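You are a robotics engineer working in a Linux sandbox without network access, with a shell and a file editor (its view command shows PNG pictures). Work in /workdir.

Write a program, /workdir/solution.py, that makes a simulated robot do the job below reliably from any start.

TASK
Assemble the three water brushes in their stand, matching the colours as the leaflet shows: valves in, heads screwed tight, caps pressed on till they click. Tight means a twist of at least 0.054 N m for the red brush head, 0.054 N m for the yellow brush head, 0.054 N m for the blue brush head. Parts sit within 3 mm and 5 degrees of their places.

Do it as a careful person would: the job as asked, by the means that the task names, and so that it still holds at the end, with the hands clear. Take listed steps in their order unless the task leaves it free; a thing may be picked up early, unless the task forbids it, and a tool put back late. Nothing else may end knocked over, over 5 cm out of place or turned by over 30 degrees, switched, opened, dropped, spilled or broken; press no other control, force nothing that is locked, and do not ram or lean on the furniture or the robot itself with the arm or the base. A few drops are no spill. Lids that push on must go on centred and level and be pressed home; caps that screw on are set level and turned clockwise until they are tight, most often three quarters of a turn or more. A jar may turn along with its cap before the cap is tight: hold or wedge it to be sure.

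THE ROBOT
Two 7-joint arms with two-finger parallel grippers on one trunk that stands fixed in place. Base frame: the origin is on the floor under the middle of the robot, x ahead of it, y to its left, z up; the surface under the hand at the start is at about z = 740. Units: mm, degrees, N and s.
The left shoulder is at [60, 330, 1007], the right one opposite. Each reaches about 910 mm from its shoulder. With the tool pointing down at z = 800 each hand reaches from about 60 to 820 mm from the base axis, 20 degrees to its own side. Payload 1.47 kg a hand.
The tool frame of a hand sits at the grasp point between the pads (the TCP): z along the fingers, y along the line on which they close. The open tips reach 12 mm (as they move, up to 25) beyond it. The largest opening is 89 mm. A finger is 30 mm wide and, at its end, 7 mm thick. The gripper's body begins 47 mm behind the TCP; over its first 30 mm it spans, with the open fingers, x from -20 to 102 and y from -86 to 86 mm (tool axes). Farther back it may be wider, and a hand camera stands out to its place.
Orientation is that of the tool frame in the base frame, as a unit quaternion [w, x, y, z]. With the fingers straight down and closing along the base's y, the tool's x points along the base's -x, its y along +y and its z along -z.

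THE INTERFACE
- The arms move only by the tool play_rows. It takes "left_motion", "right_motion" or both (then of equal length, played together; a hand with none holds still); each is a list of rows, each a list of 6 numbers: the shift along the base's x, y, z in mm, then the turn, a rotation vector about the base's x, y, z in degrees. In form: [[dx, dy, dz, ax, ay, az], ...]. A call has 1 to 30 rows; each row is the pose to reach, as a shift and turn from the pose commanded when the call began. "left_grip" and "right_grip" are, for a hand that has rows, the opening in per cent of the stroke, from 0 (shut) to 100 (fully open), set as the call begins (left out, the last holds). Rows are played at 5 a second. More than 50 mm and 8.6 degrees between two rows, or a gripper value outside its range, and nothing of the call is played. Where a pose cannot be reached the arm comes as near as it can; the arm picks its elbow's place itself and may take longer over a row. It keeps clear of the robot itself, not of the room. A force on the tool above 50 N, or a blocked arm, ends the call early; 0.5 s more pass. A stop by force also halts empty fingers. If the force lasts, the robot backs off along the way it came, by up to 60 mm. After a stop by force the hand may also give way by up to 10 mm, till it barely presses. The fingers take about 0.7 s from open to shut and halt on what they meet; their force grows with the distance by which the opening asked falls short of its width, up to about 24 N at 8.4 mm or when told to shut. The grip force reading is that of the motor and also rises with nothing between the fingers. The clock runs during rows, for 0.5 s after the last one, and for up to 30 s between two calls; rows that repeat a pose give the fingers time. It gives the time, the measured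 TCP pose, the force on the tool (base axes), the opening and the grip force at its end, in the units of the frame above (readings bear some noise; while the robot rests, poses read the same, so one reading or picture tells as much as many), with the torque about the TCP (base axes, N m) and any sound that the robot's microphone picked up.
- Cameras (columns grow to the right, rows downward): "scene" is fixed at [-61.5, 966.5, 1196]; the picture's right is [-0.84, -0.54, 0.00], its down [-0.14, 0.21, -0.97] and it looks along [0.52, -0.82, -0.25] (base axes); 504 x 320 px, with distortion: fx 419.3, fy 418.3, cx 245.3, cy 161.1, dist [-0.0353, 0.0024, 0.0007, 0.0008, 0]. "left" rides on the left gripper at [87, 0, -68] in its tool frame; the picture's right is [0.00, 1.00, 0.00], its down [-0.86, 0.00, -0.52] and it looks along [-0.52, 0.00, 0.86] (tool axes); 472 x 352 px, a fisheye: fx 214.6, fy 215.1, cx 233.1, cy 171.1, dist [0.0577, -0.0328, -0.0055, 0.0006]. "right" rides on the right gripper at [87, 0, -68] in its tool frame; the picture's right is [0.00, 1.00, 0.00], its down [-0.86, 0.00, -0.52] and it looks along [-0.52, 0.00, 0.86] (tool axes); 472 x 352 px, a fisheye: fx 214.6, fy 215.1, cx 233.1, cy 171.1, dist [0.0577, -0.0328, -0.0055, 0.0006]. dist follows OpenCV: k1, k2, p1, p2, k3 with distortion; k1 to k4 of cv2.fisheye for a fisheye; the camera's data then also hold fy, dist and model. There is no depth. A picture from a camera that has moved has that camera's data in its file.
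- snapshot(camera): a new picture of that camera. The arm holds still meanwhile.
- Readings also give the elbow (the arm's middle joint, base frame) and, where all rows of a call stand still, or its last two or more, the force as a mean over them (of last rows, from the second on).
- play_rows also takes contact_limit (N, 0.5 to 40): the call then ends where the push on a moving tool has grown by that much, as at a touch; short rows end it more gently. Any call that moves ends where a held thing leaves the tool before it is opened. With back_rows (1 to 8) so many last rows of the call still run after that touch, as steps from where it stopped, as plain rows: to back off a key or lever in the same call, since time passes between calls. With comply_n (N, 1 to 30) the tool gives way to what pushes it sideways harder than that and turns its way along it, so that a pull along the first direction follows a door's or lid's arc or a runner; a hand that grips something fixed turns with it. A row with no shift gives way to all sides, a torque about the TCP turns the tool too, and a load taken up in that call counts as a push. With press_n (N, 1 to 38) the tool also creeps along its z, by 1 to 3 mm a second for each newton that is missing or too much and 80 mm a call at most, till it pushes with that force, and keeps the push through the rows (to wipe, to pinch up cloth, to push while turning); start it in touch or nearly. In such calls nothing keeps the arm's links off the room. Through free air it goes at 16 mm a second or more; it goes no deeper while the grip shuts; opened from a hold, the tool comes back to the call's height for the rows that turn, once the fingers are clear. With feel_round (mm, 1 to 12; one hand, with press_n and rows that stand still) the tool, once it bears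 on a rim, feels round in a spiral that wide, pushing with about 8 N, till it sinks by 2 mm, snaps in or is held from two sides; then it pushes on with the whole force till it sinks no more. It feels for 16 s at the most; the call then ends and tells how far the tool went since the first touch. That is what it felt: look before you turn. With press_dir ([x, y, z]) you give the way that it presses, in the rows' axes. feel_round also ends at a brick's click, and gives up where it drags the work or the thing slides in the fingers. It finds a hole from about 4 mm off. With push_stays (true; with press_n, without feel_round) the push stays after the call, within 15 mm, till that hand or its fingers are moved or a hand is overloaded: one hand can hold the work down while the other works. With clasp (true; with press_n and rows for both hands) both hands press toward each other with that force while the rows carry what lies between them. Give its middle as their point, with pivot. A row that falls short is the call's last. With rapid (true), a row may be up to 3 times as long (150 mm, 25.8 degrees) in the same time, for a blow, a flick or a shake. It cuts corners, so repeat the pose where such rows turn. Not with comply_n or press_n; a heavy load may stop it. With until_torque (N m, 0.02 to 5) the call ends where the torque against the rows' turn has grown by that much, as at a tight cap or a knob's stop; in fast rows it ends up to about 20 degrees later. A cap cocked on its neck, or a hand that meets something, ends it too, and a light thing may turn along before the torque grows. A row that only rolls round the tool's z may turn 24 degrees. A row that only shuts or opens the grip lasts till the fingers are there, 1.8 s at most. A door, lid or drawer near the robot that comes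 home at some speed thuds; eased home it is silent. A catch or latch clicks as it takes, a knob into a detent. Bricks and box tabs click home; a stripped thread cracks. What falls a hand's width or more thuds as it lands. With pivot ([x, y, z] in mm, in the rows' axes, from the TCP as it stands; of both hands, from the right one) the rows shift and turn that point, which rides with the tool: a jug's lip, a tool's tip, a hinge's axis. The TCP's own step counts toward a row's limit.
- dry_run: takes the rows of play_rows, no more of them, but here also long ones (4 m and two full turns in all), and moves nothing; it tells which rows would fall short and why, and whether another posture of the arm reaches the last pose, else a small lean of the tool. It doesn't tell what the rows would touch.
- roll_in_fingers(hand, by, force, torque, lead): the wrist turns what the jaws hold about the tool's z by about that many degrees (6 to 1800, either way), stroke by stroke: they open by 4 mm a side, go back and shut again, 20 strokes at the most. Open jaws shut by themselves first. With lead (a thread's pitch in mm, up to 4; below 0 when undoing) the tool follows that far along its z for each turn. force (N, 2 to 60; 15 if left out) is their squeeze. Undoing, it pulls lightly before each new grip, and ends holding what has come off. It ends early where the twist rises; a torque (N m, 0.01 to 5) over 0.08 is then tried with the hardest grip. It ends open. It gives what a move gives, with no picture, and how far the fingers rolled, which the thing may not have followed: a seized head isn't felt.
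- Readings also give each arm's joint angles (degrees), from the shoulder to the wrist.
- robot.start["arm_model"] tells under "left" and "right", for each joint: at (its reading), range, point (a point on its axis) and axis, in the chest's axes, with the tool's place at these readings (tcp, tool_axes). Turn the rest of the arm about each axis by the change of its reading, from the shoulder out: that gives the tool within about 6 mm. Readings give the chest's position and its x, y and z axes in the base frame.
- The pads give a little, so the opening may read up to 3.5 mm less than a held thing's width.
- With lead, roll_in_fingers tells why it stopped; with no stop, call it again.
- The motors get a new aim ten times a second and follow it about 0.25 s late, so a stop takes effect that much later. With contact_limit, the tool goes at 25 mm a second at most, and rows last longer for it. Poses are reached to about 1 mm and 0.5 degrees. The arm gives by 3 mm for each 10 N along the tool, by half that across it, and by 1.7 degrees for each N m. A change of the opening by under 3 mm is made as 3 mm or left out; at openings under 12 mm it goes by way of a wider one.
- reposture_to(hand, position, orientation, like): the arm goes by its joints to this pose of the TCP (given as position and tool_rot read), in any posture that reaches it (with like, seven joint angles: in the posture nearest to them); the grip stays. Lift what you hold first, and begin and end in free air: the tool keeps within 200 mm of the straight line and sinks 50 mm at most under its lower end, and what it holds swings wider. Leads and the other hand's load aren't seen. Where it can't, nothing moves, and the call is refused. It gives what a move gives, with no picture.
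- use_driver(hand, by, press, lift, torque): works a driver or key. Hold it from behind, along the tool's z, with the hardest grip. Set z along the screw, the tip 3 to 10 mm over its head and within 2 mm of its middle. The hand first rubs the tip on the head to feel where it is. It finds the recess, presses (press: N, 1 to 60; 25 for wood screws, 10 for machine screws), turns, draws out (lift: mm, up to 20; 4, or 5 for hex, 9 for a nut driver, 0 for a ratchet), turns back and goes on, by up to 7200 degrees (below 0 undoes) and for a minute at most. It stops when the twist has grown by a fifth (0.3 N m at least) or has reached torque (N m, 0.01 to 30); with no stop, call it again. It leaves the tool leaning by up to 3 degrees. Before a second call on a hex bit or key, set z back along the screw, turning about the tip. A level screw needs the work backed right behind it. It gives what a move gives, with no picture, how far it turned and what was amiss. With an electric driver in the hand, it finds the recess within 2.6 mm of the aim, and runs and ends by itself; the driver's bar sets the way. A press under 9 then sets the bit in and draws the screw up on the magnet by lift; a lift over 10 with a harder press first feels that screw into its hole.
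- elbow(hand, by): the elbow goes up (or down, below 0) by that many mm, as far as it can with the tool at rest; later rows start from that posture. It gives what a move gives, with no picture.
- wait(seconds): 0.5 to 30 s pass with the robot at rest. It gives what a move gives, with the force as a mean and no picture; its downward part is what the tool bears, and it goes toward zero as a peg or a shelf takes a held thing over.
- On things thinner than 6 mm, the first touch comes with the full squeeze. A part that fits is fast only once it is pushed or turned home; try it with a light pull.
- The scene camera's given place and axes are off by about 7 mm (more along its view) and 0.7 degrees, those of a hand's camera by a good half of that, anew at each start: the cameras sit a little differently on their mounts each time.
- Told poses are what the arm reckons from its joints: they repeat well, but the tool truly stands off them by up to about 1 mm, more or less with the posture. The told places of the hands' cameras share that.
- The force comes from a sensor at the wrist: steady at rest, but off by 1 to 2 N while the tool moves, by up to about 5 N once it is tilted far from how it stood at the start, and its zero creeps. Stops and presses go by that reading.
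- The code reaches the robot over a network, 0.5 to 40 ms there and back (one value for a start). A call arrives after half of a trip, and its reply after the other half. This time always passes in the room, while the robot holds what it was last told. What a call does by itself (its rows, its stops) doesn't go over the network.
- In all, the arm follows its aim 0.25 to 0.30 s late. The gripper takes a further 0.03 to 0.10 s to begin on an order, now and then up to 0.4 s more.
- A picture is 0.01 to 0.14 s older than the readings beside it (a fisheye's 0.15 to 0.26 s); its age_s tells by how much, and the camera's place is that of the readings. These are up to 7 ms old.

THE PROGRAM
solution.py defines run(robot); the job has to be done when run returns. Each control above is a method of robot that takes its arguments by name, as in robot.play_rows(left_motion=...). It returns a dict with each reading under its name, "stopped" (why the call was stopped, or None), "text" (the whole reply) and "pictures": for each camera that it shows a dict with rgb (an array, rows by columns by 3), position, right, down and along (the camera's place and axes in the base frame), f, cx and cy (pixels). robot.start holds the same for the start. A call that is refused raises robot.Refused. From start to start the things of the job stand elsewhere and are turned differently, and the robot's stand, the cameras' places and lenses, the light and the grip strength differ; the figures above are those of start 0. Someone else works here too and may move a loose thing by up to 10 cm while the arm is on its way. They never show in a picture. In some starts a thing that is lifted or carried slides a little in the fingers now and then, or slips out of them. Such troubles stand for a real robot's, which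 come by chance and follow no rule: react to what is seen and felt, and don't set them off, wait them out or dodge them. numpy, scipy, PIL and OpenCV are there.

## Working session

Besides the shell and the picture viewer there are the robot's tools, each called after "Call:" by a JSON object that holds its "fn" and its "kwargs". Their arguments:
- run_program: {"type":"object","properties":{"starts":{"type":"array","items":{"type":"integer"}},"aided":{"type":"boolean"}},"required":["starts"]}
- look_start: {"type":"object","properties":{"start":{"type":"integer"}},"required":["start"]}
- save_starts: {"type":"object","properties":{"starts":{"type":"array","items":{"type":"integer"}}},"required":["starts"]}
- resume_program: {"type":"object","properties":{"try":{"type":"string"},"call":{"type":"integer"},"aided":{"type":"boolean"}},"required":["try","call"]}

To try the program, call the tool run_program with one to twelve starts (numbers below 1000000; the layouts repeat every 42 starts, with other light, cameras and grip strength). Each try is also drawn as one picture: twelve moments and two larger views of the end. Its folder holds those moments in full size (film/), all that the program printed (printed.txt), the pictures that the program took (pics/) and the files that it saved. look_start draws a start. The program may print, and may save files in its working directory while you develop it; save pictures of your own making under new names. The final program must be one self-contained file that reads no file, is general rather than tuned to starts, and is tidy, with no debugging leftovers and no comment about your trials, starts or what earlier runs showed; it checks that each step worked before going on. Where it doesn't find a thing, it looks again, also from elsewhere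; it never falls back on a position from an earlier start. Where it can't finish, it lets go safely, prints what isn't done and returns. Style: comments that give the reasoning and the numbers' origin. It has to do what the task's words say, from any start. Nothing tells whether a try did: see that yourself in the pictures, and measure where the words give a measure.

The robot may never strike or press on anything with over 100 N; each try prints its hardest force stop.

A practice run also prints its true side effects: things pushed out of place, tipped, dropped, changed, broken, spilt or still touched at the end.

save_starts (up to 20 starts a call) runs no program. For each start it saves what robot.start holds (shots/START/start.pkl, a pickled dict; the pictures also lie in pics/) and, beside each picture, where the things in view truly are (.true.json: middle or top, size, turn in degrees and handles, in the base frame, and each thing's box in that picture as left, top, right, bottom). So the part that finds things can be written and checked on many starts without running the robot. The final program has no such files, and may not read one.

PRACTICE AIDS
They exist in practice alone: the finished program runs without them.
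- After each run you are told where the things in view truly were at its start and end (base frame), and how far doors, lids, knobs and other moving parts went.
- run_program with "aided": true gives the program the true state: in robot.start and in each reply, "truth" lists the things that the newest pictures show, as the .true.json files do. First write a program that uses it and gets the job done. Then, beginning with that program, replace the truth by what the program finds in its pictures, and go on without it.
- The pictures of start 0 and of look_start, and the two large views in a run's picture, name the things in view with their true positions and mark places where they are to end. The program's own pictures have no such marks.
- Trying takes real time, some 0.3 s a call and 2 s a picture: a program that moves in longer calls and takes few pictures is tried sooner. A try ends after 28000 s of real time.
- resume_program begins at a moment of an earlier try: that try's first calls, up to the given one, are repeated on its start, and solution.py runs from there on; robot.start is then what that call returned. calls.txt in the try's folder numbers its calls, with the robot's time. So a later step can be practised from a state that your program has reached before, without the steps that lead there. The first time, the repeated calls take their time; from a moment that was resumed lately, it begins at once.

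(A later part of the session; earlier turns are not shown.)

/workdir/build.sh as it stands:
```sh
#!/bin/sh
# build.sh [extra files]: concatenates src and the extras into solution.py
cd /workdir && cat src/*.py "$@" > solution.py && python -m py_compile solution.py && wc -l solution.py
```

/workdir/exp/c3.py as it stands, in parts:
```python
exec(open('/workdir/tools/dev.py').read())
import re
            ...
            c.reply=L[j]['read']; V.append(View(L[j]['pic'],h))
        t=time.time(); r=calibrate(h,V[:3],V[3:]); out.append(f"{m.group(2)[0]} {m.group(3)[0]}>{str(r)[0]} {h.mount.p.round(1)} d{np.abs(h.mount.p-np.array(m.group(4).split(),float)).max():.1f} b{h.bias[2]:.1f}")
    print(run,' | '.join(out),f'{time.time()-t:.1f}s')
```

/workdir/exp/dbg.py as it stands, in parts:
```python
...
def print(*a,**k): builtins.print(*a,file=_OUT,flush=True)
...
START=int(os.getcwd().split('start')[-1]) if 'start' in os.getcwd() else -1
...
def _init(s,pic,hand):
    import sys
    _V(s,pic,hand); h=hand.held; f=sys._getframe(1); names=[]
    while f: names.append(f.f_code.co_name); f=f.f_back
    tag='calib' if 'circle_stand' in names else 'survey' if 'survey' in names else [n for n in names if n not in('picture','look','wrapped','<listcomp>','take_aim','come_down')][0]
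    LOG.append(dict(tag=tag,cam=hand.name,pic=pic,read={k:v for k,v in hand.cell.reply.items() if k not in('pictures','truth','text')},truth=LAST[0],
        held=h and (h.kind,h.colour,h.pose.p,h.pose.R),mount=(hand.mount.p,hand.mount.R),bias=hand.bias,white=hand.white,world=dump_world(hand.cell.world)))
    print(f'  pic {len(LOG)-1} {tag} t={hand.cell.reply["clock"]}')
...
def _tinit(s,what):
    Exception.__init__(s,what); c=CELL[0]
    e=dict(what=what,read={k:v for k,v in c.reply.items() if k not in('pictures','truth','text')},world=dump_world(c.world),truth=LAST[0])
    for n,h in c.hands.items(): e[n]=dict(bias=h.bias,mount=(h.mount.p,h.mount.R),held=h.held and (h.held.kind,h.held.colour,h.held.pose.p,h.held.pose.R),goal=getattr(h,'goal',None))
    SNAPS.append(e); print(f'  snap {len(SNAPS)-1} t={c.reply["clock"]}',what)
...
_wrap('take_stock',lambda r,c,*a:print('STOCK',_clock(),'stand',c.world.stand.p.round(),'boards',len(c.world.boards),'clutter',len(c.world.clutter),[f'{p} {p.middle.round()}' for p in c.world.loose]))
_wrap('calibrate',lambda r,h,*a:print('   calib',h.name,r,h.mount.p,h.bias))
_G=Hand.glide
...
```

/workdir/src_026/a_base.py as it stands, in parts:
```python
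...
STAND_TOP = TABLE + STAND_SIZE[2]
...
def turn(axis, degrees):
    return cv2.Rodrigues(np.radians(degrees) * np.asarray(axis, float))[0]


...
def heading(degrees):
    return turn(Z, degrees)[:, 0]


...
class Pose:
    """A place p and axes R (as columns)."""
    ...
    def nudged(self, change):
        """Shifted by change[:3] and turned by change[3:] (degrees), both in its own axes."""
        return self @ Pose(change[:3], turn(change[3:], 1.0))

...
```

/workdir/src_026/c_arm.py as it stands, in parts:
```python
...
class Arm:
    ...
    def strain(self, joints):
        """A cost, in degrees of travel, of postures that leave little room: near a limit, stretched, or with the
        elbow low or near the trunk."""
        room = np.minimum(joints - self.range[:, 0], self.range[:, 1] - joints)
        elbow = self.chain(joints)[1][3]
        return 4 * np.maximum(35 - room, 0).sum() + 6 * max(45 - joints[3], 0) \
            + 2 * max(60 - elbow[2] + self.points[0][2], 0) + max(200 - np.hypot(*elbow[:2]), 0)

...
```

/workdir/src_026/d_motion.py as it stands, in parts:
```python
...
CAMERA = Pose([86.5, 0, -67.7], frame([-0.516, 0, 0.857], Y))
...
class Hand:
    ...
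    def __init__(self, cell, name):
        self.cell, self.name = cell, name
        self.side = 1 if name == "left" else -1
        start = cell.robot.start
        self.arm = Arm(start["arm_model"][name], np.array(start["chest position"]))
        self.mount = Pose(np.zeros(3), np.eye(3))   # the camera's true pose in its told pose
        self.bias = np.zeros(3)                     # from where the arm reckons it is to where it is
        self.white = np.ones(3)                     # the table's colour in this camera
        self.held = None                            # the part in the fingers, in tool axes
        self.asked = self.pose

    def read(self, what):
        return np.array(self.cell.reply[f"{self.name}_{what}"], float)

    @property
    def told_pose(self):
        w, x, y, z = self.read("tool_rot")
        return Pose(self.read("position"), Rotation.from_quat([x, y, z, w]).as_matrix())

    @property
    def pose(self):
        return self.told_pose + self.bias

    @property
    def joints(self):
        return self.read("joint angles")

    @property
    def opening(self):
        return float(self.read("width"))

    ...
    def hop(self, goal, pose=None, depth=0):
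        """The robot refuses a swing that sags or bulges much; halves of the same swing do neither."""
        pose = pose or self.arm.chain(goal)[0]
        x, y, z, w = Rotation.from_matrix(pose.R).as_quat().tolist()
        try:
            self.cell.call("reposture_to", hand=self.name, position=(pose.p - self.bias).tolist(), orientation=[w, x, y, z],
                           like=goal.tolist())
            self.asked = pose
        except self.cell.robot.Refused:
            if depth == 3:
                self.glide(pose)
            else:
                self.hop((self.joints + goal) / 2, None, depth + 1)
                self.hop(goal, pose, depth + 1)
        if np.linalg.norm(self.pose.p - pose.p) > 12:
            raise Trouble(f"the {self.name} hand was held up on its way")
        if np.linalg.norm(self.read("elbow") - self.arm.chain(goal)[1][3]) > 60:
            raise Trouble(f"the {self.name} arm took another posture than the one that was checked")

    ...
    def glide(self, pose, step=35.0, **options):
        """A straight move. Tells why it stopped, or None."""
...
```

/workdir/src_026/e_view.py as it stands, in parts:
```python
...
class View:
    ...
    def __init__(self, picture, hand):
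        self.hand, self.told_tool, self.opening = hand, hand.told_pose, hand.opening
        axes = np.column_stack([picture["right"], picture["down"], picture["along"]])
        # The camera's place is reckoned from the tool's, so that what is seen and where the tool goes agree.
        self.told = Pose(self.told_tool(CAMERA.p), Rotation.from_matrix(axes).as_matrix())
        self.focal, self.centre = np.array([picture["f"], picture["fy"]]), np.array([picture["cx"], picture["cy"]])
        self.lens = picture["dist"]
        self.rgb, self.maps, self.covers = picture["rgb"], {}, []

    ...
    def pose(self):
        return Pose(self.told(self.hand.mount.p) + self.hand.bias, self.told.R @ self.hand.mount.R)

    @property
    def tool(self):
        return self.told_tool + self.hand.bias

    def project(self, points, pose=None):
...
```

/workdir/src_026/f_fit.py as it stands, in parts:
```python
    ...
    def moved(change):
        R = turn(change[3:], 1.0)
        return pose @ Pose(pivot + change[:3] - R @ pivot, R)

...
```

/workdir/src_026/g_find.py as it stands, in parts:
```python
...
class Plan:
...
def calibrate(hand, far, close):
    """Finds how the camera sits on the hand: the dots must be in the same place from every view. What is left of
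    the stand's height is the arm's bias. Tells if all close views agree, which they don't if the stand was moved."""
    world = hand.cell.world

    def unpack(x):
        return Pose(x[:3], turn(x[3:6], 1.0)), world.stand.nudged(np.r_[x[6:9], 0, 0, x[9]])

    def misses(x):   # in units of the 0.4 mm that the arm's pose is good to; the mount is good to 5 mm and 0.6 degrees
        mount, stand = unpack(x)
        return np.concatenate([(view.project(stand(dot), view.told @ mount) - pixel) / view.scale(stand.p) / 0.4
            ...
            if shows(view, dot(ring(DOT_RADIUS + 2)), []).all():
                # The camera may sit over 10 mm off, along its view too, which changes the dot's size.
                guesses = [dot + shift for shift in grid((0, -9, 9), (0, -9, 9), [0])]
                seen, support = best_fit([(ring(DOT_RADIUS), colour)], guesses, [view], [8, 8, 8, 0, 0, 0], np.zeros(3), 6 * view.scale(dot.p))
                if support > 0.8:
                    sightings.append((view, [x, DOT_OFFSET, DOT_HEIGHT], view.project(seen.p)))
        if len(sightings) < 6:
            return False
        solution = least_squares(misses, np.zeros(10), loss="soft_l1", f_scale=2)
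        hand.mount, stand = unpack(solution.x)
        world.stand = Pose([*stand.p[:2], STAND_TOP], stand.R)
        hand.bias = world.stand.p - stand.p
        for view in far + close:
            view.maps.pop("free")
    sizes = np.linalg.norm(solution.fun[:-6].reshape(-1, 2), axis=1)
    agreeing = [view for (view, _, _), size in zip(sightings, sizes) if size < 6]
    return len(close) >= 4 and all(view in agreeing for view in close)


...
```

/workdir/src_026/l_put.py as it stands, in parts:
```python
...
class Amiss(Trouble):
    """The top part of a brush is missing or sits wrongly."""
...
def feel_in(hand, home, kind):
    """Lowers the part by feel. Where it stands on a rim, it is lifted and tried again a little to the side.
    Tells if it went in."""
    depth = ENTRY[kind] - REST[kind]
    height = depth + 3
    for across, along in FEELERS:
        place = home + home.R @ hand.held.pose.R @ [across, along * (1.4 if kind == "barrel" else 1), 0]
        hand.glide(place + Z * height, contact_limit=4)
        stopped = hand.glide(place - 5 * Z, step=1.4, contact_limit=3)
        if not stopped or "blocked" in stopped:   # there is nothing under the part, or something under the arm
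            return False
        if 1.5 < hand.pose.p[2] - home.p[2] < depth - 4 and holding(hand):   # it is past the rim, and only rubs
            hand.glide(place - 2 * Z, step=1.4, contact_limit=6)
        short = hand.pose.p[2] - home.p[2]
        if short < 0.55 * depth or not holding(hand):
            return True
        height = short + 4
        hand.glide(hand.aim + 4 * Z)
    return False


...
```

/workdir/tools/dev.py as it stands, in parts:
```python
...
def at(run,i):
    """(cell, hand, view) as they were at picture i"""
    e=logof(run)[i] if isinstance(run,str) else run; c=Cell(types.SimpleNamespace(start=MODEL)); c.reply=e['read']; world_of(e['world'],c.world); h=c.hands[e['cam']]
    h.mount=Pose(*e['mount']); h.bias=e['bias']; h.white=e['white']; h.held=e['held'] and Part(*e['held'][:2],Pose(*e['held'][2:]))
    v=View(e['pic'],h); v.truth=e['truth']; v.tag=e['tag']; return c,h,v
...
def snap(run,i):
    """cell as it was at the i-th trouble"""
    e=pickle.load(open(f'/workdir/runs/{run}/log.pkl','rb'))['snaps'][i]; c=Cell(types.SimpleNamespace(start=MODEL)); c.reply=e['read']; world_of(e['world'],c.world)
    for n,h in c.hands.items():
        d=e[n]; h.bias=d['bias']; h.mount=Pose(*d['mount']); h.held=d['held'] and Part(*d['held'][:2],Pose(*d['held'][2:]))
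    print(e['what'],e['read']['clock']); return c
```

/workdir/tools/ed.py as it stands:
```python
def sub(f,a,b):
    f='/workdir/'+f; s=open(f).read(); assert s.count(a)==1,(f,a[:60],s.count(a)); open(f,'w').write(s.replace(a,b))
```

```bash
cd /workdir && cat > /tmp/e.py <<'EOF'
exec(open('tools/ed.py').read())
sub('src/d_motion.py','''        self.bias = np.zeros(3)                     # from where the arm reckons it is to where it is
''','')
sub('src/d_motion.py','''    @property
    def told_pose(self):
        w, x, y, z = self.read("tool_rot")
        return Pose(self.read("position"), Rotation.from_quat([x, y, z, w]).as_matrix())

    @property
    def pose(self):
        return self.told_pose + self.bias
''','''    @property
    def pose(self):
        w, x, y, z = self.read("tool_rot")
        return Pose(self.read("position"), Rotation.from_quat([x, y, z, w]).as_matrix())
''')
sub('src/d_motion.py','''position=(pose.p - self.bias).tolist(), orientation=[w, x, y, z],
                           like=goal.tolist())''','''position=pose.p.tolist(), orientation=[w, x, y, z], like=goal.tolist())''')
sub('src/e_view.py','self.hand, self.told_tool, self.opening = hand, hand.told_pose, hand.opening','self.hand, self.tool, self.opening = hand, hand.pose, hand.opening')
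sub('src/e_view.py','Pose(self.told_tool(CAMERA.p),','Pose(self.tool(CAMERA.p),')
sub('src/e_view.py','''        return Pose(self.told(self.hand.mount.p) + self.hand.bias, self.told.R @ self.hand.mount.R)

    @property
    def tool(self):
        return self.told_tool + self.hand.bias
''','''        return self.told @ self.hand.mount
''')
sub('src/g_find.py','''    """Finds how the camera sits on the hand: the dots must be in the same place from every view. What is left of
    the stand's height is the arm's bias. Tells if all close views agree, which they don't if the stand was moved."""''',
'''    """Finds how the camera sits on the hand: the dots must be in the same place from every view. Tells if all close
    views agree, which they don't if the stand was moved."""''')
sub('src/g_find.py','world.stand.nudged(np.r_[x[6:9], 0, 0, x[9]])','world.stand.nudged([x[6], x[7], 0, 0, 0, x[8]])')
sub('src/g_find.py','''np.zeros(10), loss="soft_l1", f_scale=2)
        hand.mount, stand = unpack(solution.x)
        world.stand = Pose([*stand.p[:2], STAND_TOP], stand.R)
        hand.bias = world.stand.p - stand.p
''','''np.zeros(9), loss="soft_l1", f_scale=2)
        hand.mount, world.stand = unpack(solution.x)
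''')
sub('src/l_put.py','hand.glide(place - 5 * Z, step=1.4, contact_limit=3)','hand.glide(place - 7 * Z, step=1.4, contact_limit=3)')
sub('src/c_arm.py','''        """A cost, in degrees of travel, of postures that leave little room: near a limit, stretched, or with the
        elbow low or near the trunk."""''','''        """A cost, in degrees of travel, of postures that leave little room: near a limit, stretched, with the wrist
        bent far back, or with the elbow low or near the trunk."""''')
sub('src/c_arm.py','''+ 6 * max(45 - joints[3], 0) \\''','''+ 6 * max(45 - joints[3], 0) + 12 * max(-55 - joints[5], 0) \\''')
sub('exp/dbg.py','bias=hand.bias,','')
sub('exp/dbg.py','bias=h.bias,','')
sub('exp/dbg.py',',h.mount.p,h.bias))',',h.mount.p))')
sub('tools/dev.py',"h.bias=e['bias']; ","")
sub('tools/dev.py',"h.bias=d['bias']; ","")
sub('exp/c3.py'," b{h.bias[2]:.1f}","")
EOF
python /tmp/e.py && ./build.sh exp/dbg.py && export OMP_NUM_THREADS=1 && python exp/c3.py 026_ ; cat src/i_plan.py
```

```text
2310 solution.py
026_start126 l T>T [-0.9  1.1 11.2] d0.3 | r T>T [1.9 1.  4.5] d1.0 4.4s
026_start127 l T>T [  0.4   3.  -10. ] d0.1 | r T>T [ 1.4  0.8 -0.2] d1.0 4.4s
026_start128 l T>T [-2.1 -0.8 -2.6] d0.3 | r T>T [ 1.5  0.8 -9.9] d0.3 4.6s
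026_start129 l T>T [1.3 1.1 1.5] d0.1 | r T>T [-0.7 -0.2  0.8] d0.3 4.8s
026_start130 l T>T [-0.8 -0.1  4. ] d3.6 | r T>T [-7.1  2.1 -3. ] d0.9 5.1s
026_start131 l T>T [-1.7  0.8 10. ] d0.1 | r T>T [-1.1  2.6  3.2] d0.2 4.5s
026_start133 l T>T [ 2.2 -1.3 -0.8] d0.3 | r T>T [ 1.4  4.5 -0.8] d1.2 4.0s
026_start134 l T>T [ 1.1 -1.8 -0.8] d0.4 | r T>T [ 3.7  3.1 -7.3] d0.4 4.4s
026_start136 l T>T [ 6.5 -1.   1.8] d0.3 | r T>T [ 0.1 -3.  -1.2] d0.9 4.2s
026_start137 l T>T [-0.3 -2.3 -4. ] d0.2 | r T>T [-0.1 -3.7  6. ] d0.7 5.1s
026_start139 l T>T [-1.4 -4.5  0.1] d0.8 | r T>T [-0.2  3.7 12.9] d0.3 5.0s
026_start83 l T>T [ 0.2  0.2 -1.3] d0.2 | r T>T [0.5 1.2 3.2] d0.2 3.9s


# ---------------------------------------------------------------- choosing how to hold a part

WIDTH = {"barrel": 20.0, "valve": 11.4, "head": 20.0, "cap": 19.0}
# The stretch of each part's axis that the pads may bear on, and the length of it that makes a good hold.
BEARING = {"barrel": (52, 87, 18), "valve": (10, 19, 8), "head": (0, 26, 16), "cap": (12, 47, 16)}
PAD_LENGTH = 32.0
# A short part that lies along a wall can still be pinched by its ends, if only to be moved. Pinched aslant it may
# squirt out, so that is the last resort.
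SKEWS = {"valve": (30, -30, 60, -60, 90), "cap": (90,)}
# Heights of a part's foot over its seat: where it meets the brush or the stand, and where it is let go.
ENTRY = {"barrel": 28.0, "valve": 10.0, "head": 24.0, "cap": 36.0}
REST = {"barrel": 0.0, "valve": 0.0, "head": 6.0, "cap": 0.0}


def tool_on_part(kind, pitch, side, out, along):
    """The tool in a part's axes, with the hand on the part's +y side. Pitch is 0 for a hand that comes along the
    axis from the top, and 90 for one square to it. Side 1 has the camera toward the top. The fingertips' middle is
    so far out from the axis and along it."""
    fingers = turn(X, -pitch) @ -Z
    return Pose(out * Y + along * Z - tip_depth(WIDTH[kind]) * fingers, frame(fingers, side * (turn(X, -pitch) @ -Y)))


def rooms(points, shifts, solids, table=True):
    """The least gap of the points to the solids and the table, for each of many shifts."""
    moved = (points + shifts[:, None]).reshape(-1, 3)
    gaps = [moved[:, 2] - (TABLE if table else 0)] + [solid.distance(moved) for solid in solids]
    return np.min(gaps, axis=0).reshape(len(shifts), -1).min(axis=1)


@functools.lru_cache(maxsize=None)
def holds(kind, pitch, to_put):
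    """The ways that the pads can bear on a part at a pitch, as rows of (out, along, merit). They must reach past its
    axis, or they squeeze it out; a hold that is to put the part in must keep them off what the part goes into."""
    first, last, enough = BEARING[kind]
    table = grid([0], np.arange(-9, 7.1, 0.75 if pitch else 3), np.arange(first - 10, last + 13, 1 if kind == "valve" else 2))
    tool = tool_on_part(kind, pitch, 1, 0, 0)
    x, _, z = tool.local(np.outer(np.arange(first + 0.5, last), Z) - table[:, None]).transpose(2, 0, 1)
    back = tip_depth(WIDTH[kind]) - z
    inside = np.minimum(np.minimum(FINGER_HALF_WIDTH - np.abs(x), PAD_LENGTH - back) + 3, back)
    bearing = ramp(inside, 0, 3).sum(axis=1) / enough
    merit = np.minimum(bearing, 1) + 0.015 * np.minimum(inside.max(axis=1), 7) - 0.008 * np.abs(x.mean(axis=1))
    usable = bearing > 0.4
    if to_put:
        world = World()
        world.stand, world.slots = Pose(STAND_TOP * Z, np.eye(3)), {"red": 0.0}
        world.built["red"], world.fast = KINDS[:KINDS.index(kind)], {("head", "red")}
        fingers = (world.seat(kind, "red") @ tool)(finger_balls(WIDTH[kind])[:, :3]) + Z * REST[kind]
        merit -= 0.2 * (rooms(fingers, table, world.solids()) < 1)
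        usable &= rooms(fingers + Z * (3 if kind == "valve" else 0), table, world.solids()) > 1   # a valve is pressed home later
    return np.column_stack([table[:, 1:], merit])[usable]


class Grasp:
    """A tool pose on a part, the part in tool axes, the opening to come down with, and how good all that is."""

    def __init__(self, tool, held, opening, merit):
        self.tool, self.held, self.opening, self.merit = tool, held, opening, merit


def best_hold(table, pose, tool, width, opening, solids):
    """Of the holds at one pitch and roll, the best that leaves the fingers 1.2 mm of room, as (merit, out, along)."""
    fingers = tool(np.vstack([finger_balls(opening), finger_balls(width)])[:, :3])
    tips = fingers.reshape(2, -1, 14, 3)[[0, 1], :, [2, 0]].reshape(-1, 3)   # outer edges when open, inner when shut
    # The tips' edges alone sift out most holds; the rest are tried with the whole fingers and the tips' way down.
    for points in (tips, np.vstack([fingers] + [tips + Z * up for up in (7, 14, 21)])):
        room = rooms(points, table[:, :2] @ pose.R[:, 1:].T, solids)
        merits = table[:, 2] + 0.07 * np.minimum(room, 3)
        order = [i for i in np.argsort(-merits) if room[i] >= 1.2][:14]
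        if not order:
            return None
        best, table = (merits[order[0]], *table[order[0], :2]), table[order]
    return best


def pinched(part, roll, skew):
    """What the pads close on, as (kind, pose, width). Aslant, that is a stub across the part's middle, as long as a
    valve's body and as thick as the part is that way."""
    if not skew:
        return part.kind, part.pose.nudged([0, 0, 0, 0, 0, roll]), WIDTH[part.kind]
    stub = lay("valve", part.pose(LENGTH[part.kind] / 2 * Z), heading(heading_of(part.pose.axis) + skew))
    across = stub.local(part.vertices())[:, 0]
    return "valve", stub.nudged([0, 0, 0, 0, 0, roll]), round(2 * np.abs(across).max())


def grasps(world, part, to_put=True):
    """Grasps that leave the fingers and the palm room, the best first."""
    solids = near(world.solids(skip=[part]), part.middle, 260)
    close = near(solids, part.middle, 40 + LENGTH[part.kind] / 2)
    standing = abs(part.pose.axis[2]) > 0.7
    rolls = (0, 180) if part.kind == "barrel" else range(0, 360, 15) if standing else (0, 12, -12, 22, -22, 32, -32)
    ways = list(itertools.product((0, 20, 35, 45, 60, 70, 80, 90) + (() if to_put else (105, 120, 135, 160, 180)), rolls, [0]))
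    if not (to_put or standing):
        ways += itertools.product((60, 80, 90, 105, 120), (0, 8, -8), SKEWS.get(part.kind, ()))
    found = []
    for (pitch, roll, skew), spare in itertools.product(ways, (9, 4)):
        kind, pose, width = pinched(part, roll, skew)
        tool, table = pose @ tool_on_part(kind, pitch, 1, 0, 0), holds(kind, pitch, to_put)
        hold = tool.axis[2] < -0.55 and len(table) and best_hold(table, pose, tool, width, width + spare, close)
        for side in (1, -1) if hold else ():
            grip = tool_on_part(kind, pitch, side, *hold[1:])
            room = clearance(placed(palm_balls(width + spare), pose @ grip), solids + part.solids())
            if room >= 4 and (pitch or side == 1):
                # A hand that is nearly upright at the table and slants down at the stand has most room in both
                # places; with its camera on the top's side, it looks down on what the part goes into.
                awkward = (0.004 * pitch if standing else 0.009 * abs(pitch - 70) + 0.005 * abs(roll)) \
                    + 0.25 * (side < 0 and to_put) + {0: 0, 90: 0.2}.get(skew, 1) + 0.15 * (spare < 5) + 0.02 * max(10 - room, 0)
                held = (pose @ grip).inverse() @ (part.pose if skew else pose)
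                found.append(Grasp(pose @ grip, part.at(held), width + spare, hold[0] - awkward))
    return sorted(found, key=lambda grasp: -grasp.merit)


def postures_along(hand, poses, opening, solids):
    """(cost, joints at the first pose) for poses that are passed in straight moves, or None."""
    palm = palm_balls(opening)
    found = all(map(hand.arm.may_reach, poses)) and clearance(placed(palm, poses[-1]), solids) >= 3 \
        and hand.posture(poses[-1], solids, need=3, tool_balls=palm)
    if found:
        cost, joints = found
        for pose in poses[-2::-1]:
            joints = hand.arm.solve(pose, joints, margin=10)
            if joints is None or hand.room(joints, solids, palm) < 3:
                return None
        return cost, joints
    return None


def approach(held, seat, aside):
    """The tool's poses for putting a part in: drawn back and aside, so that neither the fingers nor the part hide
    the place; risen from there; over the place; and home."""
    home = seat @ held.pose.inverse()
    over = home + Z * (ENTRY[held.kind] + 12)
    back = home + (home.R @ [0, 42 * aside, -50] + Z * {"barrel": 48, "valve": 30, "head": 35, "cap": 5}[held.kind])
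    return back, back + Z * max(over.p[2] - back.p[2], 0), over, home + Z * REST[held.kind]


def plan_put(hand, held, colour):
    """The joints to begin from, the seat's turn about its axis and the side to look from, or None. Only a barrel's
    turn is bound."""
    world, options = hand.cell.world, []
    others = world.solids(skip_brush=colour)
    balls = np.vstack([finger_balls(WIDTH[held.kind] + 12), palm_balls(WIDTH[held.kind] + 12)])
    laden = np.vstack([balls, held.balls()])
    for yaw, aside in grid((0, 180) if held.kind == "barrel" else range(0, 360, 15), (-1, 1)):
        seat = world.seat(held.kind, colour).nudged([0, 0, 0, 0, 0, yaw])
        back, risen, over, home = poses = approach(held, seat, aside)
        room = min(clearance(placed(balls, home), others), *(clearance(placed(laden, pose), others) for pose in (back, risen.toward(over, 0.5), over)))
        if room >= 4:
            hidden = any(solid.blocks(seat(ENTRY[held.kind] * Z)[None], back(CAMERA.p))[0] for solid in world.brush_solids(but=colour))
            awkward = angle(seat.R[:, 1], (hand.arm.points[0] - seat.p) * [1, 1, 0])
            options.append((awkward - 3 * min(room, 18) + 60 * hidden + hand.cell.whim(80), yaw, aside, poses))
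    reached = []
    for cost, yaw, aside, poses in sorted(options, key=lambda option: option[0])[:16]:
        found = len(reached) < 4 and postures_along(hand, poses, WIDTH[held.kind], world.solids())
        if found:
            reached.append((cost + 0.3 * (found[0] + hand.arm.strain(found[1])), found[1], yaw, aside))
    return min(reached, key=lambda option: option[0])[1:] if reached else None


HOVER = 55.0   # a part that is so far under the fingertips shows above them in the picture


def plan_pick(hand, part, colour=None):
    """The best grasp that the arm can make, and that can put the part into that colour's place if one is given,
    with the joints to hover over it. None if there is none."""
    world, can_put, options = hand.cell.world, {}, []
    solids = world.solids(skip=[part])
    rated = [(grasp.merit - hand.cell.whim(0.3), grasp) for grasp in grasps(world, part, colour is not None)]
    for merit, grasp in sorted(rated, key=lambda option: -option[0])[:60]:
        if options and merit < options[0][0]:
            break
        slant = tuple(grasp.held.pose.axis.round(2))
        if can_put.get(slant, True):
            found = postures_along(hand, [grasp.tool + HOVER * Z, grasp.tool], grasp.opening, solids)
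            if found and slant not in can_put:
                can_put[slant] = colour is None or plan_put(hand, grasp.held, colour) is not None
            if found and can_put[slant]:
                options.append((merit - 0.0004 * found[0], grasp, found[1]))
                options.sort(key=lambda option: -option[0])
                if len(options) == 4:
                    break
    return options[0][1:] if options else None


SHOVE = 40.0   # this far from a wall, the fingers fit round any part
# How far the fingers lean outward for reach, and how far that lean is swung aside to pass what stands before the part.
LEANS = [(0, 0), (22, 0), (35, 0), (48, 0), (35, 35), (35, -35), (48, 35), (48, -35), (56, 0)]


def behind(part, way, R):
    """Poses with those axes from which shut fingers push a part that way, each with a cost. They are 2 mm behind it;
    best low down and squarely behind its middle, else off to a side, or so high that they pass over a board's edge
    and need less reach."""
    fingers, across, heights = finger_balls(0)[:, :3] @ R.T, np.cross(Z, way), part.vertices()[:, 2]
    edge = fingers[fingers[:, 2] < fingers[:, 2].min() + 4]
    front = np.vstack([edge, fingers[::3], edge + 7 * Z, edge + 14 * Z])
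    for aside, up in grid((0, 4, -4, 9, -9), (2, 12.5)):
        if abs(aside) < np.ptp(edge @ across) / 2 - 2 and up < np.ptp(heights) - 6:
            at = part.middle - edge.mean(axis=0) + aside * across
            at[2] = max(heights.min(), TABLE) + up - edge[:, 2].min()
            places = at - np.outer(np.arange(8, LENGTH[part.kind] - MIDDLE[part.kind] + 34), way)
            clear = rooms(front, places, part.solids(), table=False) > 2
            yield Pose(places[clear.argmax()], R), 0.6 * abs(aside) + 0.4 * up


def plan_shove(hand, part):
    """A straight push that takes a part away from other things, and nearer if the hand can't stand upright over it
    (from 700 mm out), as (joints to hover with, first pose, the way), or None. On the way the part may slide along
    a wall, and loose parts may be pushed aside."""
    world, fingers = hand.cell.world, finger_balls(0)[::3, :3]
    body, out = part.vertices(), (part.middle - hand.arm.points[0]) * [1, 1, 0]
    close, fixed = (near(world.solids(skip), part.middle, LENGTH[part.kind] + 2 * SHOVE) for skip in ([part], world.loose))
    tall = [solid for solid in close if solid.pose.p[2] + solid.reach[2] > part.middle[2]]
    options = []
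    for way in map(heading, heading_of(part.pose.axis) + np.arange(0, 360, 15)):
        path = np.outer(np.linspace(0, SHOVE, 8), way)
        if rooms(body + 3 * Z, path, fixed).min() < -2.5:
            continue
        gain = min(rooms(body, path[-1:], tall, table=False)[0], 30) - 0.6 * max(np.linalg.norm(out + path[-1]) - 700, 0) \
            + 3 * min(rooms(body + 3 * Z, path, close).min(), 0)
        for (lean, swing), yaw in itertools.product(LEANS, (0, 90)):
            R = turn(heading(heading_of(out) + swing - 90), lean) @ frame(-Z, heading(heading_of(way) + yaw))
            for first, cost in behind(part, way, R):
                if hand.arm.may_reach(first) and rooms(first(fingers), np.outer([0, 10, 20], Z), close).min() > 1 \
                        and rooms(first(fingers), path, fixed).min() > 1:
                    merit = gain - cost - 0.1 * lean - 4 * (yaw == 0) + 2 * min(rooms(first(fingers), path, close).min(), 0)
                    options += [(merit - hand.cell.whim(20), first.nudged([0, 0, 0, 0, 0, flip]), way) for flip in (0, 180)]
    solids = world.solids(skip=[part])
    for _, first, way in sorted(options, key=lambda option: -option[0]):
        found = postures_along(hand, [first + HOVER * Z, first, first + SHOVE * way], 0, solids)
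        if found:
            return found[1], first, way
    return None
```

```bash
cd /workdir && cat > exp/inject.py <<'EOF'


# ---- dev: exercise the recovery code by pretending that a check failed, or by spoiling my own belief about the stand
DONE=set()
_P,_SC,_PUT=press,screw,put
def once(key):
    if key in DONE: return False
    DONE.add(key); print('INJECT',key); return True
def spoil(w,k):
    rng=np.random.default_rng(START+k); a=rng.uniform(0,360)
    w.stand=Pose(w.stand.p+heading(a)*rng.uniform(30,70),turn(Z,rng.uniform(-10,10))@w.stand.R)
def press(hand,kind,colour):
    if START%2==0 and kind=='cap' and once('cap'): raise Amiss('pretend cap',colour)
    _P(hand,kind,colour)
    if START%2==0 and kind in('barrel','valve') and len(hand.cell.world.fast)%3==1 and once(kind): raise Amiss('pretend '+kind,colour)
def screw(hand,colour):
    if START%2==0 and len(hand.cell.world.fast)==7 and once('head'): raise Amiss('pretend head',colour)
    _SC(hand,colour)
def put(hand,colour):
    n=len(hand.cell.world.fast)
    if START%2==1 and n in((2,7),(4,10),(5,9))[START//2%3] and once(n): spoil(hand.cell.world,n)
    _PUT(hand,colour)
EOF
./build.sh exp/dbg.py exp/inject.py && rm -rf src_027 && cp -r src src_027
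```

```text
2332 solution.py
```

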